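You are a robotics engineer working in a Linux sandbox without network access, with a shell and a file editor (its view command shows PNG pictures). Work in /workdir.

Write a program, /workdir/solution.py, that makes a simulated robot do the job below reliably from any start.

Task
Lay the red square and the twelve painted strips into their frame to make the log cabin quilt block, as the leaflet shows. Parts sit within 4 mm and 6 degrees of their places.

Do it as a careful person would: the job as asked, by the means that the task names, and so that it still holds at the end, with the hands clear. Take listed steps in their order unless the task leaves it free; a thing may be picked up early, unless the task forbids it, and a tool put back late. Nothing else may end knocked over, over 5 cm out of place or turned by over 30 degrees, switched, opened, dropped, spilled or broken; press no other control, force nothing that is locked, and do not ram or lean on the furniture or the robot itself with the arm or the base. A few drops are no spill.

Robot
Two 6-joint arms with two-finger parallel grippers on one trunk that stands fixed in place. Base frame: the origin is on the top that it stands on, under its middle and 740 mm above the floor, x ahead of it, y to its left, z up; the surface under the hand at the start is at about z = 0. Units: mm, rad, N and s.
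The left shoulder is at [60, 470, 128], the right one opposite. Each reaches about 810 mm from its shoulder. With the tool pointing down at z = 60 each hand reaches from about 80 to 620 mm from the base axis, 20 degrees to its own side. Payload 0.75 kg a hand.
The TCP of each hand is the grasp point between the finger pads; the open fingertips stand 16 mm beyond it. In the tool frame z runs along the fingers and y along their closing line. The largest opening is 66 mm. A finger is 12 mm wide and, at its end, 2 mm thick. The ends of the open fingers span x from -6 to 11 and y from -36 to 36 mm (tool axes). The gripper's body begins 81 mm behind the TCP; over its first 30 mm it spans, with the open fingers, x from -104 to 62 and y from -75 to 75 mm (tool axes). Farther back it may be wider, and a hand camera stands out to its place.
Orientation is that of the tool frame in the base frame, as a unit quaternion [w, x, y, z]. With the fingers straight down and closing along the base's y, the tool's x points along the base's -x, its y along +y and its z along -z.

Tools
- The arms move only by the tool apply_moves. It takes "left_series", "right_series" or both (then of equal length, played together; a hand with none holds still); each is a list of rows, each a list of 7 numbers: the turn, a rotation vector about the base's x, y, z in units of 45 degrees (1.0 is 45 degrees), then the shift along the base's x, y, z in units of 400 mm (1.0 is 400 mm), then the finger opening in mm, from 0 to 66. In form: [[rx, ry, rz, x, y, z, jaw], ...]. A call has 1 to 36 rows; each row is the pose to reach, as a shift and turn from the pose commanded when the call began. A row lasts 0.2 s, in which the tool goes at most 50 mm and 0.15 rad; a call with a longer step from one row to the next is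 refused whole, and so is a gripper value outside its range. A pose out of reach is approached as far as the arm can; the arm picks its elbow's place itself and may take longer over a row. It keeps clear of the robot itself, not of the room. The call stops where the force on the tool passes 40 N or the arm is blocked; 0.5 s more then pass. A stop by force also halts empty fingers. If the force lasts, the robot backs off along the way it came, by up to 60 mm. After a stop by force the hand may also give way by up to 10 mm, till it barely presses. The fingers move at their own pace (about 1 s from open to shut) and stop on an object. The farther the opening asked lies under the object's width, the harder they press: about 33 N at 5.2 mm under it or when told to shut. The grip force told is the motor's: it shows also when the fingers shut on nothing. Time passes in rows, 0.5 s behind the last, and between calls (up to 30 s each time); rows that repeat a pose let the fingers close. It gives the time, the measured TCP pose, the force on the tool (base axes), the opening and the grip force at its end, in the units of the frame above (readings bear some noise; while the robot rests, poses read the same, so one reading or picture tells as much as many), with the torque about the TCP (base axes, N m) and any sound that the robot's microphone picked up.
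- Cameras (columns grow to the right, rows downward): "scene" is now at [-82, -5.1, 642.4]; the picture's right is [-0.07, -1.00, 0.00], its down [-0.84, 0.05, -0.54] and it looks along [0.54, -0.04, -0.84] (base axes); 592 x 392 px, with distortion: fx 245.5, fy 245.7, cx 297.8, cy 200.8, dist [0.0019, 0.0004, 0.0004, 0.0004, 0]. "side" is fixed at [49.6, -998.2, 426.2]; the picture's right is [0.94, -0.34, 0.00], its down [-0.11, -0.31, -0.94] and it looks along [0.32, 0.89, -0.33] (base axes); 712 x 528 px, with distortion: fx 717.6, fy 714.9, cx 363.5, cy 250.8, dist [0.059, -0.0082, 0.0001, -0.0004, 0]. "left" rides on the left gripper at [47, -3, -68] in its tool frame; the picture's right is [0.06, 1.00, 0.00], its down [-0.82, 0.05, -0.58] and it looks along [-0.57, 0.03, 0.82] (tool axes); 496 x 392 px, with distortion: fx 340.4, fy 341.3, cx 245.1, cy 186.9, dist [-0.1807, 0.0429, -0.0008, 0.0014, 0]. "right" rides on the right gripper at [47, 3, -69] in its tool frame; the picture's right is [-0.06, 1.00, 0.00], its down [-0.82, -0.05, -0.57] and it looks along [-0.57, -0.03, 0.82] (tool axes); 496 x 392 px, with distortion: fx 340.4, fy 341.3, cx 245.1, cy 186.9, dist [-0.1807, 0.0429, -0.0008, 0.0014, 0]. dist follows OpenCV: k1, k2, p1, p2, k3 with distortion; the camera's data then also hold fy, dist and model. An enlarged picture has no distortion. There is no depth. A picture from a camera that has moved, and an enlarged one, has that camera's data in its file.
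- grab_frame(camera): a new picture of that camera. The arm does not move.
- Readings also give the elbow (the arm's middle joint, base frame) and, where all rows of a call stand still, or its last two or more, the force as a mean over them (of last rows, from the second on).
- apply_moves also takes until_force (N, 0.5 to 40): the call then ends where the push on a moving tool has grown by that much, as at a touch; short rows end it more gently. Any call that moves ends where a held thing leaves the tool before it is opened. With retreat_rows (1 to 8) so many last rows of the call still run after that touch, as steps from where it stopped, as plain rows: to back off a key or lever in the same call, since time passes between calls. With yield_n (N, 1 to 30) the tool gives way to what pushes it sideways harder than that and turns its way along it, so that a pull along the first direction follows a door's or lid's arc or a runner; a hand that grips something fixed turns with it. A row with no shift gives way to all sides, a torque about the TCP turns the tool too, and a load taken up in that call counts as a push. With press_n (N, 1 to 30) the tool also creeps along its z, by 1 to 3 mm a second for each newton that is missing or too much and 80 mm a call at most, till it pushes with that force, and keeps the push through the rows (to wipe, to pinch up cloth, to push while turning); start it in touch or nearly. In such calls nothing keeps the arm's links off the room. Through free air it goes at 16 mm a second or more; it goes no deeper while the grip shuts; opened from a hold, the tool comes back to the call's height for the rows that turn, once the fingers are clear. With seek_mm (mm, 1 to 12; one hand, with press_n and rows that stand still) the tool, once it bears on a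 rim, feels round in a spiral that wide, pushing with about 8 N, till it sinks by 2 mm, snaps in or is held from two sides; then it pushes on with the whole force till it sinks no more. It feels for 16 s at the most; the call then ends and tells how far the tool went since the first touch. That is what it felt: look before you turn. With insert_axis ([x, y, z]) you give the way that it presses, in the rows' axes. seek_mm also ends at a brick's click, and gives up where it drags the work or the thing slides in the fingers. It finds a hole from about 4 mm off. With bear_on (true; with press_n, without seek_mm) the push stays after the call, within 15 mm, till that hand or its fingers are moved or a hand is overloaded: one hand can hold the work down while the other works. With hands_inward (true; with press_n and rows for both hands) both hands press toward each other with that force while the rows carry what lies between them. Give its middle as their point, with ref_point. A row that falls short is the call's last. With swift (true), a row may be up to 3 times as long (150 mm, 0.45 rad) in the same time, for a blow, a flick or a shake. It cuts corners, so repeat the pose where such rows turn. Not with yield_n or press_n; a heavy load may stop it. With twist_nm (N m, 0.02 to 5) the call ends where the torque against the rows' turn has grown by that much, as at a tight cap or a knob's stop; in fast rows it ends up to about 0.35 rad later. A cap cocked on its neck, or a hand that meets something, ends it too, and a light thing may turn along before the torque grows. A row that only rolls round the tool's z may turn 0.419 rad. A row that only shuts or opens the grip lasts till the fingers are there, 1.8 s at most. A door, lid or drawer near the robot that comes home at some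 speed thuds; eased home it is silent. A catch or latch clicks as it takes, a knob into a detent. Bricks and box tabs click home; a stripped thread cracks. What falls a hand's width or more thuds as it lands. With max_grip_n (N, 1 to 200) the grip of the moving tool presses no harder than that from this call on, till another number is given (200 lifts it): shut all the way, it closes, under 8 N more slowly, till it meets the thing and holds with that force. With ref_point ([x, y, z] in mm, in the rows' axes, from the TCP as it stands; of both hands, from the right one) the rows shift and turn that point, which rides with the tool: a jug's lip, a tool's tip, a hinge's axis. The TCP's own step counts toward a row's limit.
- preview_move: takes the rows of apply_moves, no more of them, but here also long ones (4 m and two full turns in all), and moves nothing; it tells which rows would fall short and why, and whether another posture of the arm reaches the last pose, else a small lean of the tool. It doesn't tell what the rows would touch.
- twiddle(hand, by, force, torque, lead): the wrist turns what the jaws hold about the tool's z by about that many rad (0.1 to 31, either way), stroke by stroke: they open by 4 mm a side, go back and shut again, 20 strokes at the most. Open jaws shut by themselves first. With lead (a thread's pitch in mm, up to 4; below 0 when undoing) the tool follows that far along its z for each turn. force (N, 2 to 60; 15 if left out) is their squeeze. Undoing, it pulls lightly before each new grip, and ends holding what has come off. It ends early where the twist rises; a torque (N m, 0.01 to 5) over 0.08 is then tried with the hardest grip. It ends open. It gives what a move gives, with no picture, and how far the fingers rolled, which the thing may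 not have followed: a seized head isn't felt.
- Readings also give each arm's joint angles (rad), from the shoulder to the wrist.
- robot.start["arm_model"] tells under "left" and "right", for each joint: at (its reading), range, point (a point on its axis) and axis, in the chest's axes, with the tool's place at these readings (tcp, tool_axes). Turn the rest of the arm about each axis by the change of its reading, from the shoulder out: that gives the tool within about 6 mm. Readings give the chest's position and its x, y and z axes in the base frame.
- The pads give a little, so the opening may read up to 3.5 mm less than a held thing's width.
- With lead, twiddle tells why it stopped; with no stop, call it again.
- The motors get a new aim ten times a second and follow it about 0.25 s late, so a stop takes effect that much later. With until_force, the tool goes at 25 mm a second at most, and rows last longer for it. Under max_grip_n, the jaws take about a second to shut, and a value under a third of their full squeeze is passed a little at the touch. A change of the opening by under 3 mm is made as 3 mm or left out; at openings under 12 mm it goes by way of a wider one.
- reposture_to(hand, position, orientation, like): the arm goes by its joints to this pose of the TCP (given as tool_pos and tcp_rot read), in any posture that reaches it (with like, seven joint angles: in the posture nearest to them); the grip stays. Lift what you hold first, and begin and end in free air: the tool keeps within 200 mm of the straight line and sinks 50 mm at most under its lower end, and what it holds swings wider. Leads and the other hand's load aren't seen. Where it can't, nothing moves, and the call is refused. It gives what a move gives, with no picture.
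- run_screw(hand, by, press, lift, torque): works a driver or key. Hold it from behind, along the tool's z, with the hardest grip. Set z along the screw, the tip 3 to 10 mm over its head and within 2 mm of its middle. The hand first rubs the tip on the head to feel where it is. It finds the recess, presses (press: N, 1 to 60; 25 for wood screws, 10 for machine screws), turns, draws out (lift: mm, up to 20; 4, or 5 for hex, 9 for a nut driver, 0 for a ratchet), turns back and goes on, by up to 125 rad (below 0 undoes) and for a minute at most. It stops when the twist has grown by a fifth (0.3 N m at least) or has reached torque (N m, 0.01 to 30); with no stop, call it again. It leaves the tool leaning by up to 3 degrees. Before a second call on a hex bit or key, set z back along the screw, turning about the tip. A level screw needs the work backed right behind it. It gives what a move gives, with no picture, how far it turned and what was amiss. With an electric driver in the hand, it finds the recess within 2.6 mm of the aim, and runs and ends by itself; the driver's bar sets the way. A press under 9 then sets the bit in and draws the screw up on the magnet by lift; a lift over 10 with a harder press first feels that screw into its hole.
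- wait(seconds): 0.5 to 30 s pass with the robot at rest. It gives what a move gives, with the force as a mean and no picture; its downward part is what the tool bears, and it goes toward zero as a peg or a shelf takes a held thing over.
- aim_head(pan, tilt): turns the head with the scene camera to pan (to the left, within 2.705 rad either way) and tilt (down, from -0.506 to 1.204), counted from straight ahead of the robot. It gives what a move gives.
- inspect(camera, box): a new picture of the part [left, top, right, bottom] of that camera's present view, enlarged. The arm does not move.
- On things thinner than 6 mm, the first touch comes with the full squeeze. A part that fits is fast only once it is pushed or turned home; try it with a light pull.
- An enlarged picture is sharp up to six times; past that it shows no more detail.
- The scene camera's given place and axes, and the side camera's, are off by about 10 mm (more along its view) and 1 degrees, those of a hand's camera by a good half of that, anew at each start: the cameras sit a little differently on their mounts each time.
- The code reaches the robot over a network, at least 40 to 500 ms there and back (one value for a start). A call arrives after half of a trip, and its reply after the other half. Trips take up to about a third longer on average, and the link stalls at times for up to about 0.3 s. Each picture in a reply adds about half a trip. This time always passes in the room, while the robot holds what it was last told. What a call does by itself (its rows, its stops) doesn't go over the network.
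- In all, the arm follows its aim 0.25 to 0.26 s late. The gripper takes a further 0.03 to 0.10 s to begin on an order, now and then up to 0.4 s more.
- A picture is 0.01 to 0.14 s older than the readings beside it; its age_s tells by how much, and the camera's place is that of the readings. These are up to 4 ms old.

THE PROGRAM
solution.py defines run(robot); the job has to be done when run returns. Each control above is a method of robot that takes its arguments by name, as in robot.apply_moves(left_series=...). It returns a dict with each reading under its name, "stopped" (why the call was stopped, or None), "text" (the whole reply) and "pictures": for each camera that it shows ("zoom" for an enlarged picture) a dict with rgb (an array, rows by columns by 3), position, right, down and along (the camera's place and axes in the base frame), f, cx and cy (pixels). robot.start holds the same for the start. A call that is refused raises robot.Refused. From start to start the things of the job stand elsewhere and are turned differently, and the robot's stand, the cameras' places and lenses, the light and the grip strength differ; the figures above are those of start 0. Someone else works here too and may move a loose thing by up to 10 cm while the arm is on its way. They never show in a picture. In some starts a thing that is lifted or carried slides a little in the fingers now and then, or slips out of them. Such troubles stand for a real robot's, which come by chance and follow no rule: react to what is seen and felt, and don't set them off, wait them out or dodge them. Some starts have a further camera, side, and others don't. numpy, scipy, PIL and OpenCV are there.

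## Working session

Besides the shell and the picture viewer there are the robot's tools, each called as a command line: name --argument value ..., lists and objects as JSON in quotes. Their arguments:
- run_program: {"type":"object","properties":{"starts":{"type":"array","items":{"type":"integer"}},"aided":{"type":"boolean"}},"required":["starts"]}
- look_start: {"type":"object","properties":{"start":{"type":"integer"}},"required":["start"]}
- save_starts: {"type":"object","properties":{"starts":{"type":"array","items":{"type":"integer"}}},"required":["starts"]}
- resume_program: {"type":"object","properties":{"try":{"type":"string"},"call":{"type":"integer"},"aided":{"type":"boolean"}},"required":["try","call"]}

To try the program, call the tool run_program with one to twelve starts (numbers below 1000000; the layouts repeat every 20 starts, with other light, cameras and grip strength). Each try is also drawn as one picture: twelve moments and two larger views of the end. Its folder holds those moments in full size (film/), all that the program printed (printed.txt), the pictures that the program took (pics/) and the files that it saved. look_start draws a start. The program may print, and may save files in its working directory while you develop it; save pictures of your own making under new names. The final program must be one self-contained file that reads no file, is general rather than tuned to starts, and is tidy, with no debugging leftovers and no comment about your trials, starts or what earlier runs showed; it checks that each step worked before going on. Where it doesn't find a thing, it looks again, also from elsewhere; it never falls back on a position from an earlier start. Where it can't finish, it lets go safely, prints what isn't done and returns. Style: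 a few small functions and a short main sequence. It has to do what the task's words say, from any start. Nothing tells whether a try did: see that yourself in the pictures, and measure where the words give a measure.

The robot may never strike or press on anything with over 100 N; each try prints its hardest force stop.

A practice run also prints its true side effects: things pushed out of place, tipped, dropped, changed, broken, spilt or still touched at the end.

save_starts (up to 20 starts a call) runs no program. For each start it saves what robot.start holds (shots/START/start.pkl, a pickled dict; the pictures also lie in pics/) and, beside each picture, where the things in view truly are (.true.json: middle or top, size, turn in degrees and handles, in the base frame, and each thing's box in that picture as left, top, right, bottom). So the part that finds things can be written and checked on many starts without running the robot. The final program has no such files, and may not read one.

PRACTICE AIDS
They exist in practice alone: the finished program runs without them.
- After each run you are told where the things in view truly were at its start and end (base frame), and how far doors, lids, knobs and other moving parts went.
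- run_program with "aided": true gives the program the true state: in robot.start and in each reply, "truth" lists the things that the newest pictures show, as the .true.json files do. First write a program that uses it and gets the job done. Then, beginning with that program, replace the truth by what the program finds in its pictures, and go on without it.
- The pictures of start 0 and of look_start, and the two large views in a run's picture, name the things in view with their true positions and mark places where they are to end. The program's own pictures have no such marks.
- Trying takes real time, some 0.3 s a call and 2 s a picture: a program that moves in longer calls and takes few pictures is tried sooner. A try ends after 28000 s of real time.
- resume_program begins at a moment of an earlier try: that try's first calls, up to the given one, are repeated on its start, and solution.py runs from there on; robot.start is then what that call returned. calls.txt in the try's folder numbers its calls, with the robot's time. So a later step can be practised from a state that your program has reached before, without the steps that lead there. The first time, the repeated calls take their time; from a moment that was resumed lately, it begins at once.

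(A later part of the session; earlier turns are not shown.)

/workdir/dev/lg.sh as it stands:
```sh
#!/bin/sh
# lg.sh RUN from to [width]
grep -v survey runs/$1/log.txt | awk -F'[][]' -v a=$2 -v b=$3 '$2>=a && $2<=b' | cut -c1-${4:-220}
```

run_program --starts '[701,702,703,705,707,709,710,711,713,715,716,719]' --aided true

```text
start 701: the program ran to its end; ended at 1000 s after 565 calls; force stops 0; side effects: none; picture: runs/020_start701/film.png
truly, at the start (base frame, mm): quilt block frame middle [314.0, 34.0, 23.0], turned 4.0 degrees; center square middle [204.0, 218.0, 21.0], turned 32.0 degrees; short cream strip middle [192.0, -183.0, 21.0], turned -22.0 degrees; long cream strip middle [230.0, 366.0, 21.0], turned -128.0 degrees; short teal strip middle [246.0, -303.0, 21.0], turned -179.0 degrees; long teal strip middle [483.0, -422.0, 21.0], turned -131.0 degrees; short yellow strip middle [435.0, 180.0, 21.0], turned 178.0 degrees; long yellow strip middle [380.0, -165.0, 21.0], turned 165.0 degrees; short blue strip middle [435.0, 235.0, 21.0], turned -178.0 degrees; long blue strip middle [341.0, -451.0, 11.0], turned -2.0 degrees; short pink strip middle [440.0, 290.0, 21.0], turned -179.0 degrees; long pink strip middle [450.0, -215.0, 21.0], turned 179.0 degrees; short purple strip middle [489.0, 375.0, 21.0], turned 175.0 degrees; long purple strip middle [492.0, -328.0, 21.0], turned -175.0 degrees; barn quilt project board middle [375.0, 10.0, 7.0], turned -90.0 degrees; red cloth weight middle [663.0, 338.0, 50.0], turned 90.0 degrees
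truly, at the end (base frame, mm): quilt block frame middle [316.0, 35.0, 23.0], turned 4.0 degrees; center square middle [316.0, 35.0, 32.0], turned 4.0 degrees; short cream strip middle [319.0, 2.0, 32.0], turned 4.0 degrees; long cream strip middle [350.0, 26.0, 32.0], turned 94.0 degrees; short teal strip middle [325.0, 68.0, 32.0], turned 4.0 degrees; long teal strip middle [284.0, 32.0, 32.0], turned -86.0 degrees; short yellow strip middle [321.0, -20.0, 32.0], turned -176.0 degrees; long yellow strip middle [372.0, 27.0, 32.0], turned -86.0 degrees; short blue strip middle [323.0, 90.0, 32.0], turned -176.0 degrees; long blue strip middle [261.0, 30.0, 32.0], turned 94.0 degrees; short pink strip middle [321.0, -43.0, 32.0], turned 4.0 degrees; long pink strip middle [394.0, 29.0, 32.0], turned -86.0 degrees; short purple strip middle [321.0, 113.0, 32.0], turned -176.0 degrees; long purple strip middle [238.0, 30.0, 32.0], turned -86.0 degrees; loom shuttle middle [630.0, -693.0, 109.0], turned -90.0 degrees; red cloth weight middle [663.0, 338.0, 50.0], turned 90.0 degrees
[73] !! NUDGE 9.9 [-0.5 21.5] [0. 1.]
[106] !! NUDGE 2.8 [34.4 -43.6] [-0. -1.]
[143] !! NUDGE 9.2 [-0.9 -43.5] [-0. -1.]
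[156] !! NUDGE 4.9 [14.8 43.5] [-0. 1.]
[196] !! NUDGE 4.8 [43.6 -10. ] [1. -0.]
[208] !! NUDGE 3.2 [-43.6 5.4] [-1. 0.]
[263] !! NUDGE 9.9 [-43.6 -4.4] [-1. 0.]
[276] !! NUDGE 2.5 [56. -65.5] [-0. -1.]
[288] !! NUDGE 3.7 [56.1 43.5] [-0. 1.]
[337] !! NUDGE 2.5 [56. -65.5] [-0. -1.]
[353] !! NUDGE 7.4 [29.8 65.5] [-0. 1.]
[367] !! NUDGE 3.1 [55.3 -65.6] [-0. -1.]
[382] !! NUDGE 5.3 [47.1 65.6] [-0. 1.]
[394] !! NUDGE 2.5 [5.8 -65.5] [-0. -1.]
[430] !! NUDGE 6.4 [65.6 -10.6] [1. -0.]
[443] !! NUDGE 3.9 [2.6 65.6] [-0. 1.]
[504] !! NUDGE 9.4 [-65.6 -15.6] [-1. 0.]
[565] !! The block is laid.

start 702: the program ran to its end; ended at 752 s after 394 calls; force stops 0; side effects: none; picture: runs/020_start702/film.png
truly, at the start (base frame, mm): quilt block frame middle [390.0, -90.0, 23.0], turned 90.0 degrees; center square middle [220.0, 40.0, 21.0], turned 160.0 degrees; short cream strip middle [213.0, -166.0, 21.0], turned -38.0 degrees; long cream strip middle [196.0, 157.0, 21.0], turned -84.0 degrees; short teal strip middle [314.0, -367.0, 21.0], turned 107.0 degrees; long teal strip middle [458.0, -500.0, 21.0], turned 53.0 degrees; short yellow strip middle [364.0, 63.0, 21.0], turned -2.0 degrees; long yellow strip middle [388.0, -258.0, 21.0], turned -1.0 degrees; short blue strip middle [481.0, 233.0, 21.0], turned -1.0 degrees; long blue strip middle [533.0, -178.0, 21.0], turned -78.0 degrees; short pink strip middle [454.0, 146.0, 21.0], turned -22.0 degrees; long pink strip middle [450.0, -315.0, 21.0], turned 179.0 degrees; short purple strip middle [377.0, 289.0, 21.0], turned -178.0 degrees; long purple strip middle [471.0, -372.0, 21.0], turned -1.0 degrees; barn quilt project board middle [375.0, -90.0, 7.0], turned -90.0 degrees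; log cabin leaflet middle [734.0, -100.0, 133.0], turned -88.0 degrees
truly, at the end (base frame, mm): quilt block frame middle [390.0, -90.0, 23.0], turned 90.0 degrees; center square middle [390.0, -90.0, 32.0], turned -180.0 degrees; short cream strip middle [390.0, -123.0, 32.0], turned -180.0 degrees; long cream strip middle [423.0, -101.0, 32.0], turned -90.0 degrees; short teal strip middle [401.0, -57.0, 32.0], turned 0.0 degrees; long teal strip middle [358.0, -90.0, 32.0], turned 90.0 degrees; short yellow strip middle [391.0, -145.0, 32.0], turned -180.0 degrees; long yellow strip middle [445.0, -101.0, 32.0], turned 90.0 degrees; short blue strip middle [401.0, -36.0, 32.0], turned -180.0 degrees; long blue strip middle [336.0, -91.0, 32.0], turned -90.0 degrees; short pink strip middle [391.0, -167.0, 32.0], turned -180.0 degrees; long pink strip middle [468.0, -101.0, 32.0], turned -90.0 degrees; short purple strip middle [402.0, -13.0, 32.0], turned 0.0 degrees; long purple strip middle [313.0, -90.0, 32.0], turned 90.0 degrees; barn quilt project board middle [375.0, -90.0, 7.0], turned -90.0 degrees
truly, parts that move: dress form turns from 0 (shut) to 360 (open) degrees: -0 at the start, -0 to -0 on the way, -0 at the end
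[168] !! NUDGE 4.4 [18.5 -65.6] [-0. -1.]
[204] !! NUDGE 3.7 [65.5 -39.1] [1. -0.]
[242] !! NUDGE 2.4 [14.3 65.6] [-0. 1.]
[394] !! The block is laid.

start 703: the program ran to its end; ended at 694 s after 389 calls; force stops 0; side effects: none; picture: runs/020_start703/film.png
truly, at the start (base frame, mm): quilt block frame middle [390.0, -90.0, 23.0], turned 90.0 degrees; center square middle [267.0, 152.0, 21.0], turned -122.0 degrees; short cream strip middle [208.0, -296.0, 21.0], turned -35.0 degrees; long cream strip middle [210.0, 33.0, 21.0], turned -68.0 degrees; short teal strip middle [217.0, -68.0, 21.0], turned -70.0 degrees; long teal strip middle [365.0, -497.0, 21.0], turned 22.0 degrees; short yellow strip middle [503.0, 81.0, 21.0], turned 7.0 degrees; long yellow strip middle [486.0, -260.0, 21.0], turned 180.0 degrees; short blue strip middle [435.0, 135.0, 21.0], turned -178.0 degrees; long blue strip middle [421.0, -318.0, 21.0], turned 164.0 degrees; short pink strip middle [356.0, 245.0, 21.0], turned -176.0 degrees; long pink strip middle [531.0, -389.0, 21.0], turned -90.0 degrees; short purple strip middle [395.0, 300.0, 21.0], turned -180.0 degrees; long purple strip middle [405.0, -425.0, 21.0], turned 179.0 degrees; barn quilt project board middle [375.0, -90.0, 7.0], turned -90.0 degrees; log cabin leaflet middle [707.0, -101.0, 133.0], turned -93.0 degrees
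truly, at the end (base frame, mm): quilt block frame middle [390.0, -90.0, 23.0], turned 90.0 degrees; center square middle [390.0, -90.0, 32.0], turned 90.0 degrees; short cream strip middle [390.0, -123.0, 32.0], turned 0.0 degrees; long cream strip middle [423.0, -101.0, 32.0], turned -90.0 degrees; short teal strip middle [401.0, -57.0, 32.0], turned -180.0 degrees; long teal strip middle [357.0, -90.0, 32.0], turned 90.0 degrees; short yellow strip middle [391.0, -145.0, 32.0], turned -180.0 degrees; long yellow strip middle [445.0, -101.0, 32.0], turned -90.0 degrees; short blue strip middle [401.0, -35.0, 32.0], turned 0.0 degrees; long blue strip middle [336.0, -90.0, 32.0], turned -90.0 degrees; short pink strip middle [391.0, -167.0, 32.0], turned 0.0 degrees; long pink strip middle [468.0, -101.0, 32.0], turned -90.0 degrees; short purple strip middle [402.0, -13.0, 32.0], turned 0.0 degrees; long purple strip middle [314.0, -90.0, 32.0], turned -90.0 degrees; barn quilt project board middle [375.0, -90.0, 7.0], turned -90.0 degrees
truly, parts that move: dress form turns from 0 (shut) to 360 (open) degrees: -0 at the start, -0 to -0 on the way, -0 at the end
[170] !! NUDGE 2.5 [-6.7 -65.6] [-0. -1.]
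[291] !! NUDGE 2.6 [-65.6 -77.3] [-1. 0.]
[302] !! NUDGE 2.4 [-65.6 1.9] [-1. 0.]
[389] !! The block is laid.

start 705: the program ran to its end; ended at 782 s after 417 calls; force stops 0; side effects: none; picture: runs/020_start705/film.png
truly, at the start (base frame, mm): quilt block frame middle [390.0, -90.0, 23.0], turned 90.0 degrees; center square middle [241.0, 88.0, 21.0], turned 131.0 degrees; short cream strip middle [237.0, -123.0, 21.0], turned 129.0 degrees; long cream strip middle [205.0, 166.0, 21.0], turned 43.0 degrees; short teal strip middle [186.0, -285.0, 21.0], turned 160.0 degrees; long teal strip middle [430.0, -539.0, 18.0], turned 147.0 degrees; short yellow strip middle [378.0, 59.0, 21.0], turned -174.0 degrees; long yellow strip middle [435.0, -260.0, 21.0], turned 180.0 degrees; short blue strip middle [463.0, 267.0, 21.0], turned 125.0 degrees; long blue strip middle [440.0, -370.0, 21.0], turned -178.0 degrees; short pink strip middle [549.0, -90.0, 21.0], turned 82.0 degrees; long pink strip middle [450.0, -315.0, 21.0], turned 179.0 degrees; short purple strip middle [316.0, 288.0, 21.0], turned 180.0 degrees; long purple strip middle [405.0, -425.0, 21.0], turned 179.0 degrees; barn quilt project board middle [375.0, -90.0, 7.0], turned -90.0 degrees; red cloth weight middle [663.0, 238.0, 50.0], turned 90.0 degrees
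truly, at the end (base frame, mm): quilt block frame middle [390.0, -90.0, 23.0], turned 90.0 degrees; center square middle [390.0, -91.0, 32.0], turned -180.0 degrees; short cream strip middle [390.0, -123.0, 32.0], turned 0.0 degrees; long cream strip middle [423.0, -102.0, 32.0], turned 90.0 degrees; short teal strip middle [401.0, -58.0, 32.0], turned 180.0 degrees; long teal strip middle [357.0, -91.0, 32.0], turned -90.0 degrees; short yellow strip middle [391.0, -145.0, 32.0], turned 0.0 degrees; long yellow strip middle [445.0, -102.0, 32.0], turned -90.0 degrees; short blue strip middle [401.0, -36.0, 32.0], turned 180.0 degrees; long blue strip middle [336.0, -91.0, 32.0], turned -90.0 degrees; short pink strip middle [391.0, -168.0, 32.0], turned 180.0 degrees; long pink strip middle [468.0, -102.0, 32.0], turned -90.0 degrees; short purple strip middle [402.0, -14.0, 32.0], turned 180.0 degrees; long purple strip middle [314.0, -90.0, 32.0], turned -90.0 degrees; barn quilt project board middle [375.0, -90.0, 7.0], turned -90.0 degrees; dress form middle [650.0, 620.0, 424.0], turned to -0.0 degrees (shut 0.0, open 360.0)
truly, parts that move: dress form turns from 0 (shut) to 360 (open) degrees: -0 at the start, -0 to -0 on the way, -0 at the end
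[52] !! NUDGE 2.4 [1.5 -21.5] [-0. -1.]
[125] !! NUDGE 2.6 [-21.6 -33.1] [-1. 0.]
[181] !! NUDGE 5.7 [-43.6 6.9] [-1. 0.]
[193] !! NUDGE 2.8 [-31. 43.5] [0. 1.]
[282] !! NUDGE 2.8 [55.6 -65.5] [-0. -1.]
[417] !! The block is laid.

start 707: the program ran to its end; ended at 861 s after 418 calls; force stops 0; side effects: none; picture: runs/020_start707/film.png
truly, at the start (base frame, mm): quilt block frame middle [426.0, -121.0, 23.0], turned -94.0 degrees; center square middle [206.0, 96.0, 21.0], turned 58.0 degrees; short cream strip middle [271.0, -133.0, 21.0], turned 91.0 degrees; long cream strip middle [219.0, 189.0, 21.0], turned -75.0 degrees; short teal strip middle [311.0, -445.0, 21.0], turned 75.0 degrees; long teal strip middle [471.0, -492.0, 21.0], turned 9.0 degrees; short yellow strip middle [416.0, 37.0, 21.0], turned 1.0 degrees; long yellow strip middle [435.0, -260.0, 21.0], turned 180.0 degrees; short blue strip middle [435.0, 135.0, 21.0], turned -178.0 degrees; long blue strip middle [440.0, -370.0, 21.0], turned -178.0 degrees; short pink strip middle [401.0, 215.0, 21.0], turned 13.0 degrees; long pink strip middle [450.0, -315.0, 21.0], turned 179.0 degrees; short purple strip middle [395.0, 300.0, 21.0], turned -180.0 degrees; long purple strip middle [462.0, -439.0, 21.0], turned -8.0 degrees; barn quilt project board middle [375.0, -90.0, 7.0], turned -90.0 degrees; red cloth weight middle [663.0, 238.0, 50.0], turned 90.0 degrees
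truly, at the end (base frame, mm): quilt block frame middle [426.0, -121.0, 23.0], turned -94.0 degrees; center square middle [426.0, -121.0, 32.0], turned 86.0 degrees; short cream strip middle [424.0, -153.0, 32.0], turned -4.0 degrees; long cream strip middle [458.0, -134.0, 32.0], turned -94.0 degrees; short teal strip middle [440.0, -89.0, 32.0], turned -4.0 degrees; long teal strip middle [394.0, -118.0, 32.0], turned 86.0 degrees; short yellow strip middle [423.0, -175.0, 32.0], turned 176.0 degrees; long yellow strip middle [480.0, -136.0, 32.0], turned -94.0 degrees; short blue strip middle [441.0, -67.0, 32.0], turned -4.0 degrees; long blue strip middle [372.0, -117.0, 32.0], turned -94.0 degrees; short pink strip middle [422.0, -197.0, 32.0], turned 176.0 degrees; long pink strip middle [503.0, -138.0, 32.0], turned -94.0 degrees; short purple strip middle [443.0, -44.0, 32.0], turned -4.0 degrees; long purple strip middle [350.0, -115.0, 32.0], turned 86.0 degrees; barn quilt project board middle [375.0, -90.0, 7.0], turned -90.0 degrees
truly, parts that move: dress form turns from 0 (shut) to 360 (open) degrees: -0 at the start, -0 to -0 on the way, -0 at the end
[197] !! NUDGE 2.8 [-43.5 -55.5] [-1. 0.]
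[209] !! NUDGE 3.1 [65.5 -50.2] [1. -0.]
[260] !! NUDGE 2.4 [54.1 -65.5] [-0. -1.]
[418] !! The block is laid.

start 709: the program ran to its end; ended at 697 s after 395 calls; force stops 0; side effects: none; picture: runs/020_start709/film.png
truly, at the start (base frame, mm): quilt block frame middle [428.0, -17.0, 23.0], turned -175.0 degrees; center square middle [204.0, 106.0, 21.0], turned 119.0 degrees; short cream strip middle [233.0, -186.0, 21.0], turned -171.0 degrees; long cream strip middle [199.0, 208.0, 21.0], turned 68.0 degrees; short teal strip middle [230.0, -115.0, 21.0], turned -73.0 degrees; long teal strip middle [399.0, -473.0, 21.0], turned -118.0 degrees; short yellow strip middle [316.0, 169.0, 21.0], turned 32.0 degrees; long yellow strip middle [436.0, -193.0, 21.0], turned 176.0 degrees; short blue strip middle [435.0, 185.0, 21.0], turned -178.0 degrees; long blue strip middle [440.0, -320.0, 21.0], turned -178.0 degrees; short pink strip middle [378.0, 301.0, 21.0], turned -6.0 degrees; long pink strip middle [450.0, -265.0, 21.0], turned 179.0 degrees; short purple strip middle [395.0, 350.0, 21.0], turned -180.0 degrees; long purple strip middle [405.0, -375.0, 21.0], turned 179.0 degrees; barn quilt project board middle [375.0, -40.0, 7.0], turned -90.0 degrees; log cabin leaflet middle [692.0, -59.0, 133.0], turned -86.0 degrees
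truly, at the end (base frame, mm): quilt block frame middle [428.0, -17.0, 23.0], turned -175.0 degrees; center square middle [428.0, -17.0, 32.0], turned 95.0 degrees; short cream strip middle [431.0, -50.0, 32.0], turned -175.0 degrees; long cream strip middle [462.0, -25.0, 32.0], turned -85.0 degrees; short teal strip middle [436.0, 17.0, 32.0], turned 5.0 degrees; long teal strip middle [396.0, -20.0, 32.0], turned -85.0 degrees; short yellow strip middle [433.0, -72.0, 32.0], turned -175.0 degrees; long yellow strip middle [484.0, -24.0, 32.0], turned -85.0 degrees; short blue strip middle [435.0, 38.0, 32.0], turned -175.0 degrees; long blue strip middle [374.0, -22.0, 32.0], turned -85.0 degrees; short pink strip middle [435.0, -94.0, 32.0], turned -175.0 degrees; long pink strip middle [506.0, -22.0, 32.0], turned 95.0 degrees; short purple strip middle [433.0, 61.0, 32.0], turned -175.0 degrees; long purple strip middle [352.0, -23.0, 32.0], turned -85.0 degrees
[208] !! NUDGE 2.9 [65.5 3.2] [1. -0.]
[252] !! the right arm stopped: stopped in row 6 (right hand): the held thing left the tool; the commanded pose is now the measured one
[395] !! The block is laid.

start 710: the program ran to its end; ended at 914 s after 443 calls; force stops 0; side effects: none; picture: runs/020_start710/film.png
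truly, at the start (base frame, mm): quilt block frame middle [390.0, -90.0, 23.0], turned 90.0 degrees; center square middle [190.0, 203.0, 21.0], turned -129.0 degrees; short cream strip middle [266.0, -234.0, 21.0], turned 52.0 degrees; long cream strip middle [290.0, 262.0, 21.0], turned -6.0 degrees; short teal strip middle [257.0, -412.0, 21.0], turned 80.0 degrees; long teal strip middle [473.0, -521.0, 21.0], turned -61.0 degrees; short yellow strip middle [319.0, 117.0, 21.0], turned -157.0 degrees; long yellow strip middle [330.0, -299.0, 21.0], turned 82.0 degrees; short blue strip middle [541.0, -21.0, 21.0], turned -76.0 degrees; long blue strip middle [440.0, -370.0, 21.0], turned -178.0 degrees; short pink strip middle [440.0, 190.0, 21.0], turned -179.0 degrees; long pink strip middle [450.0, -315.0, 21.0], turned 179.0 degrees; short purple strip middle [485.0, 132.0, 21.0], turned 6.0 degrees; long purple strip middle [405.0, -425.0, 21.0], turned 179.0 degrees; barn quilt project board middle [375.0, -90.0, 7.0], turned -90.0 degrees; red cloth weight middle [663.0, 238.0, 50.0], turned 90.0 degrees
truly, at the end (base frame, mm): quilt block frame middle [390.0, -90.0, 23.0], turned 90.0 degrees; center square middle [390.0, -90.0, 32.0], turned -180.0 degrees; short cream strip middle [390.0, -123.0, 32.0], turned 0.0 degrees; long cream strip middle [423.0, -101.0, 32.0], turned -90.0 degrees; short teal strip middle [401.0, -57.0, 32.0], turned 0.0 degrees; long teal strip middle [357.0, -90.0, 32.0], turned 90.0 degrees; short yellow strip middle [390.0, -145.0, 32.0], turned 0.0 degrees; long yellow strip middle [445.0, -101.0, 32.0], turned 90.0 degrees; short blue strip middle [401.0, -35.0, 32.0], turned 0.0 degrees; long blue strip middle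 [336.0, -90.0, 32.0], turned -90.0 degrees; short pink strip middle [391.0, -167.0, 32.0], turned 0.0 degrees; long pink strip middle [467.0, -101.0, 32.0], turned -90.0 degrees; short purple strip middle [402.0, -13.0, 32.0], turned 0.0 degrees; long purple strip middle [314.0, -90.0, 32.0], turned -90.0 degrees; barn quilt project board middle [375.0, -90.0, 7.0], turned -90.0 degrees
truly, parts that move: dress form turns from 0 (shut) to 360 (open) degrees: -0 at the start, -0 to -0 on the way, -0 at the end
[82] !! NUDGE 4.7 [-3.5 -43.5] [-0. -1.]
[209] !! NUDGE 3.1 [31.2 -65.6] [-0. -1.]
[270] !! NUDGE 4.2 [4.3 65.5] [-0. 1.]
[354] !! the right arm stopped: stopped in row 11 (right hand): the held thing left the tool; the commanded pose is now the measured one
[407] !! NUDGE 2.4 [-65.5 77.2] [-1. 0.]
[443] !! The block is laid.

start 711: the program ran to its end; ended at 853 s after 406 calls; force stops 0; side effects: none; picture: runs/020_start711/film.png
truly, at the start (base frame, mm): quilt block frame middle [424.0, -116.0, 23.0], turned 174.0 degrees; center square middle [222.0, 70.0, 21.0], turned -15.0 degrees; short cream strip middle [190.0, -76.0, 21.0], turned 86.0 degrees; long cream strip middle [225.0, 255.0, 21.0], turned -139.0 degrees; short teal strip middle [216.0, -214.0, 21.0], turned 40.0 degrees; long teal strip middle [527.0, -441.0, 21.0], turned 103.0 degrees; short yellow strip middle [397.0, 57.0, 21.0], turned -135.0 degrees; long yellow strip middle [376.0, -275.0, 21.0], turned 10.0 degrees; short blue strip middle [449.0, 193.0, 21.0], turned 132.0 degrees; long blue strip middle [345.0, -374.0, 21.0], turned -168.0 degrees; short pink strip middle [535.0, 183.0, 21.0], turned -105.0 degrees; long pink strip middle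 [420.0, -542.0, 16.0], turned -11.0 degrees; short purple strip middle [327.0, 333.0, 21.0], turned -117.0 degrees; long purple strip middle [405.0, -425.0, 21.0], turned 179.0 degrees; barn quilt project board middle [375.0, -90.0, 7.0], turned -90.0 degrees; red cloth weight middle [663.0, 238.0, 50.0], turned 90.0 degrees
truly, at the end (base frame, mm): quilt block frame middle [424.0, -116.0, 23.0], turned 174.0 degrees; center square middle [424.0, -116.0, 32.0], turned -6.0 degrees; short cream strip middle [420.0, -149.0, 32.0], turned -6.0 degrees; long cream strip middle [455.0, -131.0, 32.0], turned -96.0 degrees; short teal strip middle [439.0, -85.0, 32.0], turned -7.0 degrees; long teal strip middle [392.0, -112.0, 32.0], turned -96.0 degrees; short yellow strip middle [418.0, -171.0, 32.0], turned 173.0 degrees; long yellow strip middle [477.0, -133.0, 32.0], turned 84.0 degrees; short blue strip middle [441.0, -63.0, 32.0], turned -7.0 degrees; long blue strip middle [370.0, -110.0, 32.0], turned -96.0 degrees; short pink strip middle [416.0, -192.0, 32.0], turned 173.0 degrees; long pink strip middle [500.0, -136.0, 32.0], turned 84.0 degrees; short purple strip middle [444.0, -41.0, 32.0], turned 173.0 degrees; long purple strip middle [348.0, -107.0, 32.0], turned -96.0 degrees; barn quilt project board middle [375.0, -90.0, 7.0], turned -90.0 degrees
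truly, parts that move: dress form turns from 0 (shut) to 360 (open) degrees: -0 at the start, -0 to -0 on the way, -0 at the end
[50] !! NUDGE 3.0 [-1. -21.5] [-0. -1.]
[140] !! NUDGE 3.7 [20.6 43.6] [0. 1.]
[154] !! NUDGE 2.6 [-21.6 -2.6] [-1. 0.]
[406] !! The block is laid.

start 713: the program ran to its end; ended at 842 s after 418 calls; force stops 0; side effects: none; picture: runs/020_start713/film.png
truly, at the start (base frame, mm): quilt block frame middle [390.0, -90.0, 23.0], turned 90.0 degrees; center square middle [210.0, 197.0, 21.0], turned 78.0 degrees; short cream strip middle [209.0, -175.0, 21.0], turned -166.0 degrees; long cream strip middle [217.0, 117.0, 21.0], turned 112.0 degrees; short teal strip middle [191.0, -313.0, 21.0], turned -171.0 degrees; long teal strip middle [397.0, -526.0, 21.0], turned -57.0 degrees; short yellow strip middle [476.0, 121.0, 21.0], turned 49.0 degrees; long yellow strip middle [522.0, -6.0, 21.0], turned 88.0 degrees; short blue strip middle [322.0, 188.0, 21.0], turned 175.0 degrees; long blue strip middle [440.0, -370.0, 21.0], turned -178.0 degrees; short pink strip middle [501.0, 253.0, 21.0], turned 30.0 degrees; long pink strip middle [450.0, -315.0, 21.0], turned 179.0 degrees; short purple strip middle [333.0, 264.0, 21.0], turned -173.0 degrees; long purple strip middle [330.0, -468.0, 21.0], turned -94.0 degrees; barn quilt project board middle [375.0, -90.0, 7.0], turned -90.0 degrees; red cloth weight middle [663.0, 238.0, 50.0], turned 90.0 degrees
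truly, at the end (base frame, mm): quilt block frame middle [390.0, -90.0, 23.0], turned 90.0 degrees; center square middle [390.0, -90.0, 32.0], turned 0.0 degrees; short cream strip middle [390.0, -123.0, 32.0], turned -180.0 degrees; long cream strip middle [423.0, -101.0, 32.0], turned -90.0 degrees; short teal strip middle [401.0, -57.0, 32.0], turned -180.0 degrees; long teal strip middle [357.0, -90.0, 32.0], turned 90.0 degrees; short yellow strip middle [391.0, -145.0, 32.0], turned 0.0 degrees; long yellow strip middle [445.0, -101.0, 32.0], turned 91.0 degrees; short blue strip middle [401.0, -35.0, 32.0], turned 0.0 degrees; long blue strip middle [335.0, -90.0, 32.0], turned -90.0 degrees; short pink strip middle [391.0, -167.0, 32.0], turned -180.0 degrees; long pink strip middle [468.0, -101.0, 32.0], turned -90.0 degrees; short purple strip middle [401.0, -13.0, 32.0], turned 0.0 degrees; long purple strip middle [313.0, -89.0, 32.0], turned -90.0 degrees; barn quilt project board middle [375.0, -90.0, 7.0], turned -90.0 degrees
truly, parts that move: dress form turns from 0 (shut) to 360 (open) degrees: -0 at the start, -0 to -0 on the way, -0 at the end
[90] !! NUDGE 3.1 [3.1 -43.6] [-0. -1.]
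[123] !! NUDGE 2.9 [43.6 4.2] [1. -0.]
[418] !! The block is laid.

start 715: the program ran to its end; ended at 800 s after 400 calls; force stops 0; side effects: none; picture: runs/020_start715/film.png
truly, at the start (base frame, mm): quilt block frame middle [411.0, -83.0, 23.0], turned 82.0 degrees; center square middle [181.0, 56.0, 19.0], turned 81.0 degrees; short cream strip middle [225.0, -259.0, 21.0], turned 64.0 degrees; long cream strip middle [235.0, 195.0, 21.0], turned 28.0 degrees; short teal strip middle [234.0, -333.0, 21.0], turned -180.0 degrees; long teal strip middle [438.0, -536.0, 19.0], turned -123.0 degrees; short yellow strip middle [509.0, 75.0, 21.0], turned -156.0 degrees; long yellow strip middle [508.0, -230.0, 21.0], turned -179.0 degrees; short blue strip middle [435.0, 135.0, 21.0], turned -178.0 degrees; long blue strip middle [489.0, -379.0, 21.0], turned 178.0 degrees; short pink strip middle [506.0, 241.0, 21.0], turned 28.0 degrees; long pink strip middle [419.0, -319.0, 21.0], turned -11.0 degrees; short purple strip middle [328.0, 274.0, 21.0], turned -88.0 degrees; long purple strip middle [405.0, -425.0, 21.0], turned 179.0 degrees; barn quilt project board middle [375.0, -90.0, 7.0], turned -90.0 degrees; red cloth weight middle [663.0, 238.0, 50.0], turned 90.0 degrees
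truly, at the end (base frame, mm): quilt block frame middle [411.0, -83.0, 23.0], turned 82.0 degrees; center square middle [411.0, -83.0, 32.0], turned 82.0 degrees; short cream strip middle [407.0, -116.0, 32.0], turned -8.0 degrees; long cream strip middle [442.0, -99.0, 32.0], turned -98.0 degrees; short teal strip middle [427.0, -53.0, 32.0], turned 172.0 degrees; long teal strip middle [379.0, -79.0, 32.0], turned -98.0 degrees; short yellow strip middle [404.0, -138.0, 32.0], turned 172.0 degrees; long yellow strip middle [464.0, -102.0, 32.0], turned -98.0 degrees; short blue strip middle [430.0, -31.0, 32.0], turned -8.0 degrees; long blue strip middle [357.0, -76.0, 32.0], turned -98.0 degrees; short pink strip middle [401.0, -160.0, 32.0], turned 172.0 degrees; long pink strip middle [486.0, -105.0, 32.0], turned -98.0 degrees; short purple strip middle [433.0, -8.0, 32.0], turned 172.0 degrees; long purple strip middle [336.0, -72.0, 32.0], turned -98.0 degrees; barn quilt project board middle [375.0, -90.0, 7.0], turned -90.0 degrees; dress form middle [650.0, 620.0, 424.0], turned to -0.0 degrees (shut 0.0, open 360.0)
truly, parts that move: dress form turns from 0 (shut) to 360 (open) degrees: -0 at the start, -0 to -0 on the way, -0 at the end
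[160] !! NUDGE 6.8 [-43.6 12.2] [-1. 0.]
[229] !! NUDGE 4.5 [65.6 -3.3] [1. -0.]
[400] !! The block is laid.

start 716: the program ran to its end; ended at 875 s after 416 calls; force stops 0; side effects: none; picture: runs/020_start716/film.png
truly, at the start (base frame, mm): quilt block frame middle [339.0, -86.0, 23.0], turned 163.0 degrees; center square middle [290.0, 234.0, 21.0], turned 38.0 degrees; short cream strip middle [242.0, -341.0, 21.0], turned -172.0 degrees; long cream strip middle [186.0, 86.0, 21.0], turned 0.0 degrees; short teal strip middle [269.0, -395.0, 21.0], turned 7.0 degrees; long teal strip middle [375.0, -514.0, 21.0], turned -91.0 degrees; short yellow strip middle [527.0, 68.0, 21.0], turned -157.0 degrees; long yellow strip middle [435.0, -260.0, 21.0], turned 180.0 degrees; short blue strip middle [435.0, 135.0, 21.0], turned -178.0 degrees; long blue strip middle [440.0, -370.0, 21.0], turned -178.0 degrees; short pink strip middle [407.0, 257.0, 21.0], turned -173.0 degrees; long pink strip middle [450.0, -315.0, 21.0], turned 179.0 degrees; short purple strip middle [395.0, 300.0, 21.0], turned -180.0 degrees; long purple strip middle [405.0, -425.0, 21.0], turned 179.0 degrees; barn quilt project board middle [375.0, -90.0, 7.0], turned -90.0 degrees; red cloth weight middle [663.0, 238.0, 50.0], turned 90.0 degrees
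truly, at the end (base frame, mm): quilt block frame middle [339.0, -86.0, 23.0], turned 163.0 degrees; center square middle [339.0, -86.0, 32.0], turned 163.0 degrees; short cream strip middle [330.0, -117.0, 32.0], turned 163.0 degrees; long cream strip middle [367.0, -106.0, 32.0], turned -107.0 degrees; short teal strip middle [359.0, -58.0, 32.0], turned -17.0 degrees; long teal strip middle [308.0, -77.0, 32.0], turned 73.0 degrees; short yellow strip middle [324.0, -139.0, 32.0], turned -16.0 degrees; long yellow strip middle [389.0, -113.0, 32.0], turned -106.0 degrees; short blue strip middle [365.0, -37.0, 32.0], turned 163.0 degrees; long blue strip middle [287.0, -71.0, 32.0], turned -107.0 degrees; short pink strip middle [318.0, -160.0, 32.0], turned -17.0 degrees; long pink strip middle [410.0, -119.0, 32.0], turned -106.0 degrees; short purple strip middle [372.0, -16.0, 32.0], turned 163.0 degrees; long purple strip middle [266.0, -64.0, 32.0], turned -106.0 degrees; barn quilt project board middle [375.0, -90.0, 7.0], turned -90.0 degrees
truly, parts that move: dress form turns from 0 (shut) to 360 (open) degrees: -0 at the start, -0 to -0 on the way, -0 at the end
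[71] !! NUDGE 4.4 [-4.8 -43.6] [-0. -1.]
[125] !! NUDGE 2.8 [22.6 43.5] [0. 1.]
[138] !! NUDGE 3.0 [34.9 -43.6] [-0. -1.]
[150] !! NUDGE 2.4 [0.8 -43.6] [-0. -1.]
[232] !! NUDGE 2.7 [-5.9 -65.5] [-0. -1.]
[416] !! The block is laid.

start 719: the program ran to its end; ended at 764 s after 368 calls; force stops 0; side effects: none; picture: runs/020_start719/film.png
truly, at the start (base frame, mm): quilt block frame middle [390.0, -90.0, 23.0], turned 90.0 degrees; center square middle [244.0, 291.0, 21.0], turned -44.0 degrees; short cream strip middle [220.0, -232.0, 21.0], turned -13.0 degrees; long cream strip middle [253.0, 96.0, 21.0], turned -144.0 degrees; short teal strip middle [290.0, -247.0, 21.0], turned -174.0 degrees; long teal strip middle [387.0, -499.0, 21.0], turned 44.0 degrees; short yellow strip middle [329.0, 97.0, 21.0], turned 103.0 degrees; long yellow strip middle [435.0, -260.0, 21.0], turned 180.0 degrees; short blue strip middle [435.0, 135.0, 21.0], turned -178.0 degrees; long blue strip middle [440.0, -370.0, 21.0], turned -178.0 degrees; short pink strip middle [550.0, 92.0, 21.0], turned -91.0 degrees; long pink strip middle [450.0, -315.0, 21.0], turned 179.0 degrees; short purple strip middle [376.0, 275.0, 21.0], turned 180.0 degrees; long purple strip middle [405.0, -425.0, 21.0], turned 179.0 degrees; barn quilt project board middle [375.0, -90.0, 7.0], turned -90.0 degrees; log cabin leaflet middle [731.0, -85.0, 133.0], turned -92.0 degrees
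truly, at the end (base frame, mm): quilt block frame middle [390.0, -90.0, 23.0], turned 90.0 degrees; center square middle [390.0, -90.0, 32.0], turned -90.0 degrees; short cream strip middle [390.0, -123.0, 32.0], turned 0.0 degrees; long cream strip middle [423.0, -101.0, 32.0], turned -90.0 degrees; short teal strip middle [401.0, -57.0, 32.0], turned -180.0 degrees; long teal strip middle [358.0, -90.0, 32.0], turned 90.0 degrees; short yellow strip middle [391.0, -145.0, 32.0], turned -180.0 degrees; long yellow strip middle [445.0, -101.0, 32.0], turned -90.0 degrees; short blue strip middle [402.0, -36.0, 32.0], turned -180.0 degrees; long blue strip middle [336.0, -91.0, 32.0], turned -90.0 degrees; short pink strip middle [391.0, -167.0, 32.0], turned 180.0 degrees; long pink strip middle [468.0, -102.0, 32.0], turned -90.0 degrees; short purple strip middle [402.0, -14.0, 32.0], turned 0.0 degrees; long purple strip middle [313.0, -90.0, 32.0], turned -90.0 degrees; barn quilt project board middle [375.0, -90.0, 7.0], turned -90.0 degrees
truly, parts that move: dress form turns from 0 (shut) to 360 (open) degrees: -0 at the start, -0 to -0 on the way, -0 at the end
[243] !! NUDGE 3.7 [-65.5 40.3] [-1. 0.]
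[368] !! The block is laid.
```

View /workdir/runs/020_start716/film.png

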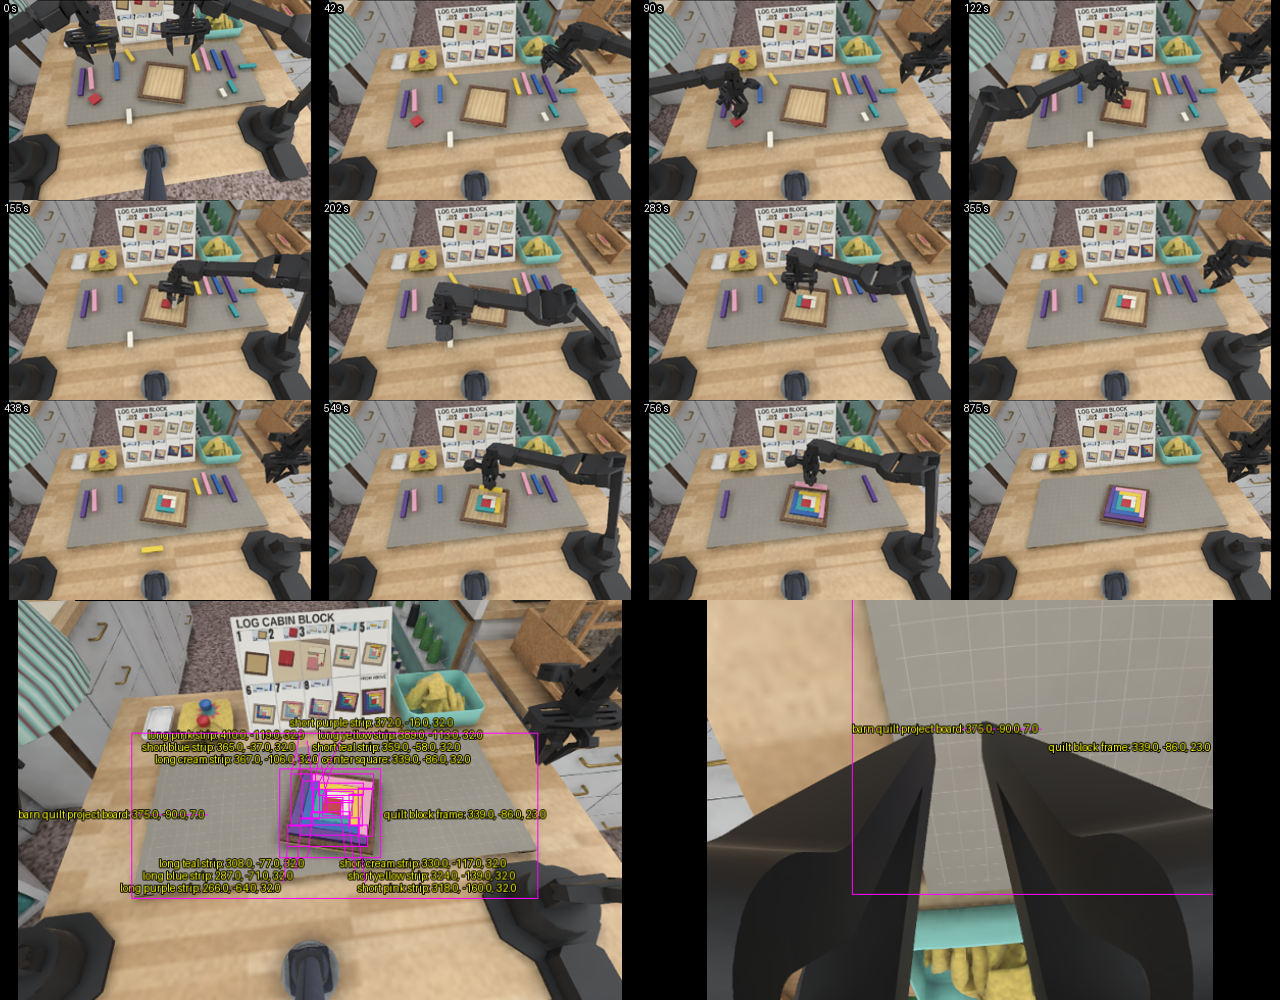

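```bash
cd /workdir; ls runs/020_start716 runs/020_start716/film; sh dev/lg.sh 020_start701 55 150 200
```

```text
runs/020_start716:
calls.txt
film
film.png
log.txt
pics
printed.txt
rec.pkl
solution.py

runs/020_start716/film:
00_0s.png
01_42s.png
02_90s.png
03_122s.png
04_155s.png
05_202s.png
06_283s.png
07_355s.png
08_438s.png
09_549s.png
10_756s.png
11_875s.png
[56] move right [230.6 -199.4 21.9] n 2 err [0.7 1.2 0.3 0.2 -0.2 -0.1] F5
[57] jaw 0 20.7
[58] PICKED right scre [230.6 -199.4 20.4] -21.7 tilt 0 m0.93 grip [0. 0. 1.5] lean 0 roll 0 hold [0. -0. 1.9]
[60] sight right True at [306. 6.3 73.2] innov [0. 2.3 -0.5 0.3 -0.1 -0. ] fix [0. 1. -0.4 0.3 0. 0. ] frame:57/0.95 red s:33/0.73 syel:0/0.00
[60] hold [-0.1 -0. 1.9] rot [0. -0.8 0. ] w 20.7
[62] sight right True at [307.9 3.2 53.3] innov [-0.4 0.9 -0.2 0.2 0. 0.1] fix [-0.2 0.6 -0.2 0.2 0.1 0.1] frame:48/0.84 red s:37/0.63 syel:0/0.00
[62] hold [-0.2 -0. 2.2] rot [0. -1.3 -0. ] w 20.7
[64] move right [306.8 2.6 41.2] n 2 err [0.2 0.7 0.4 0. -0.1 -0.2] F-1
[65] sight right True at [306.9 3.2 41.8] innov [-0.2 0.5 0. 0.2 0. 0.1] fix [-0.1 0.4 -0. 0.1 0. 0.1] frame:49/0.91 red s:34/0.62 syel:0/0.00
[65] hold [-0.2 -0. 2.3] rot [0. -1.8 0. ] w 20.7
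[67] move right [306.3 8.5 41.2] n 2 err [-0.8 0.1 0.3 -0.2 0.4 -0.2] F-0
[68] jaw 25.2 25.5
[73] BLOCK frame [303.9 41.8 24. ] 4.5 tilt 0 m0.99 red(-0.5,9.6,0d m99)=-0,9 scre(1.1,-2.7,0d m100)=1,-3
[73] !! NUDGE 9.9 [-0.5 21.5] [0. 1.]
[75] sight left True at [301.6 45.6 75.3] innov [-0.7 -0.2 -0.3 0. 0.1 -0.1] fix [-0.2 -0. -0.1 0. 0.1 -0. ] frame:115/0.97 red s:71/0.84 scre:46/1.00 syel:40/0.98 sblu:0/0.00
[77] sight left True at [302.5 45.8 55.4] innov [-0.4 -0.2 -0. 0.1 0.1 -0.1] fix [-0.2 -0.1 0. 0. 0.1 -0.1] frame:100/0.94 red s:69/0.81 scre:40/1.00 syel:40/0.95 sblu:0/0.00
[78] move left [303.1 45.7 40.2] n 1 err [0.3 -0.6 0.1 0.2 -0. -0.1] F2
[80] move left [304.3 30.8 40.2] n 2 err [-1. -0.1 -0.4 0.1 0.3 0. ] F-1
[85] BLOCK frame [303.9 41.8 24. ] 4.5 tilt 0 m0.99 red(-1.0,-1.6,0d m98)=-1,-2 scre(1.0,1.4,-0d m100)=0,1
[87] sight left True at [219.4 372.8 73.8] innov [-0. 0.1 -0.5 -0. -0. -0. ] fix [0. 0. -0.2 -0. -0. -0. ] lcre:48/1.00 spur:0/0.00
[89] sight left True at [218.5 372.7 36.6] innov [0.1 0.2 -0.6 -0. -0. -0. ] fix [0. 0. -0.3 -0. -0. 0. ] lcre:49/0.98 spur:0/0.00
[90] move left [218.3 372.6 21.9] n 1 err [-0.2 -0.4 0.7 0.1 -0. -0.1] F2
[91] jaw 0 20.7
[92] PICKED left lcre [218.3 372.6 20.4] 52.4 tilt 0 m0.98 grip [0. 0. 1.5] lean 0 roll 0 hold [-0.1 0. 1.8]
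[94] sight left True at [343.8 34.1 72.7] innov [0. -0.1 -0. 0.1 0. 0. ] fix [0. 0. -0.1 0. 0. 0. ] frame:47/0.94 red s:38/0.97 scre:17/1.00 stea:0/0.00 lyel:93/0.84 lpin:71/0.86
[94] hold [-0.1 0. 1.5] rot [-0. 1. 0.] w 20.7
[96] sight left True at [343.3 35. 52.2] innov [0. 0.3 -0. 0.1 0.1 0. ] fix [-0. 0.2 -0. 0.1 0.1 0. ] frame:45/0.83 red s:31/0.97 scre:8/1.00 lyel:76/0.68 lpin:2/0.22
[96] hold [-0.3 0. 1.5] rot [-0. 1.4 0. ] w 20.7
[98] move left [343.8 34.1 41.2] n 2 err [1. 0. 1.3 -0.1 -0.2 -0.1] F-2
[99] sight left True at [344.8 34.1 42.6] innov [0.1 0.2 0.1 0. 0. -0. ] fix [0. 0.2 0. 0. 0. -0. ] frame:40/0.82 red s:28/0.85 scre:5/1.00 lyel:62/0.69 lpin:3/0.33
[99] hold [-0.3 0. 1.5] rot [-0. 1.5 0. ] w 20.7
[100] move left [337.8 33.7 41.2] n 1 err [-0.3 -0.4 -0.8 0. -0.1 -0.2] F-0
[101] jaw 25.2 25.5
[106] BLOCK frame [303.9 41.8 24. ] 4.5 tilt 0 m0.99 red(-1.0,-1.6,-0d m96)=-1,-2 scre(1.0,1.4,-0d m100)=0,1 lcre(2.4,1.6,1d m100)=2,2
[106] !! NUDGE 2.8 [34.4 -43.6] [-0. -1.]
[108] sight right True at [339.4 25. 73.9] innov [0.2 -0.5 -0.9 -0.1 -0. -0. ] fix [0.1 -0.2 -0.6 -0.1 0. -0. ] frame:102/0.91 red s:26/1.00 scre:21/1.00 lcre:60/1.00 syel:0/0.00 sblu:0/0.00
[110] sight right True at [339.7 26.6 57.9] innov [-0.2 -0.2 -0.7 -0.1 0. -0. ] fix [-0.2 -0.2 -0.5 -0.1 0.1 -0. ] frame:79/0.89 red s:26/1.00 scre:19/0.90 lcre:60/1.00 syel:0/0.00 sblu:0/0.00
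[112] move right [339.7 25.7 40.2] n 2 err [0.3 0.6 1.1 0. 0.1 0.2] F0
[114] move right [339.1 33.5 40.2] n 2 err [-0.4 0.1 -0.2 -0.1 0.2 -0.1] F0
[119] BLOCK frame [303.9 41.8 24. ] 4.5 tilt 0 m0.99 red(-1.0,-2.2,-0d m96)=-1,-2 scre(1.0,1.4,-0d m100)=0,1 lcre(-0.7,0.9,0d m100)=-1,1
[121] sight right True at [216.2 -297.1 73.7] innov [-0.5 -0.6 -0.8 -0.2 0.2 0. ] fix [-0.4 -0.4 -0.4 -0.1 0.2 -0. ] stea:60/1.00 lyel:9/0.53 lblu:0/0.00 lpin:72/0.99 lpur:26/1.00
[123] sight right True at [247.5 -294.8 38.2] innov [-1.3 -0.4 -0.2 -0. 0.1 0. ] fix [-0.5 -0.2 -0.2 -0. 0.1 0. ] stea:45/1.00 lyel:0/0.00 lblu:0/0.00 lpin:0/0.00 lpur:11/1.00
[124] move right [245.6 -294.7 22.2] n 1 err [1.1 -0.9 2.5 0.3 -0.2 0.2] F12
[125] jaw 0 20.7
[126] PICKED right stea [235.7 -294.8 20.4] 1.0 tilt 0 m1.00 grip [9.9 0. 1.8] lean -10 roll 0 hold [11.1 -0. 4.4]
[129] sight right True at [292.6 66.1 74.6] innov [-2.3 -0.1 0.5 0. 0. 0. ] fix [-0.7 -0.1 0.4 -0. 0.1 0. ] frame:67/0.97 red s:23/0.82 scre:43/0.93 lcre:18/1.00
[129] hold [11. -0. 3.8] rot [0. -9. -0.] w 20.7
[131] sight right True at [299.2 80.3 54.4] innov [-0.7 0.2 0.6 -0.2 0.1 -0. ] fix [-0.4 -0.1 0.4 -0.1 0.1 0. ] frame:57/0.95 red s:32/0.91 scre:34/1.00 lcre:10/0.36
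[131] hold [11. -0. 3.9] rot [0. -8.6 -0. ] w 20.7
[134] move right [300.9 80.6 41.8] n 3 err [0.4 -0.1 -1.8 0.1 -0.1 -0. ] F1
[135] sight right True at [301.3 80.6 40.1] innov [-0.4 0. 0.4 -0. 0. 0. ] fix [-0.2 -0. 0.3 -0. 0.1 0. ] frame:53/0.93 red s:31/0.86 scre:13/0.87 lcre:4/0.21
[135] hold [10.8 -0. 4.5] rot [0. -9.6 0. ] w 20.7
[136] move right [301.5 74.7 41.9] n 1 err [-0. 0.7 -0.6 0. 0.3 -0.2] F-0
[137] jaw 25.2 25.5
[143] BLOCK frame [303.9 41.8 24. ] 4.5 tilt 0 m0.98 red(-0.9,-9.3,1d m95)=-1,-9 scre(0.4,8.6,1d m100)=-0,8 lcre(0.3,0.8,0d m100)=0,1 stea(0.2,-0.6,3d m95)=0,-1
[143] !! NUDGE 9.2 [-0.9 -43.5] [-0. -1.]
[145] sight right True at [303.3 15.3 73.6] innov [0.1 -0.7 -0.2 -0. 0. -0.1] fix [0.1 -0.6 -0.2 -0.1 0. -0.1] frame:123/0.94 red s:64/0.80 scre:46/1.00 lcre:60/1.00 stea:56/0.74 syel:0/0.00 sblu:0/0.
[147] sight right True at [304.5 16.4 56.1] innov [0. -0.4 -0.4 -0. 0. -0.1] fix [0. -0.3 -0.3 -0. 0. -0.1] frame:101/0.90 red s:67/0.84 scre:46/1.00 lcre:60/1.00 stea:45/0.67 syel:0/0.00 sblu:0/0.00
[149] move right [304.9 16.6 40.2] n 2 err [0.5 0.6 1.2 0.3 0.1 -0.1] F6
```

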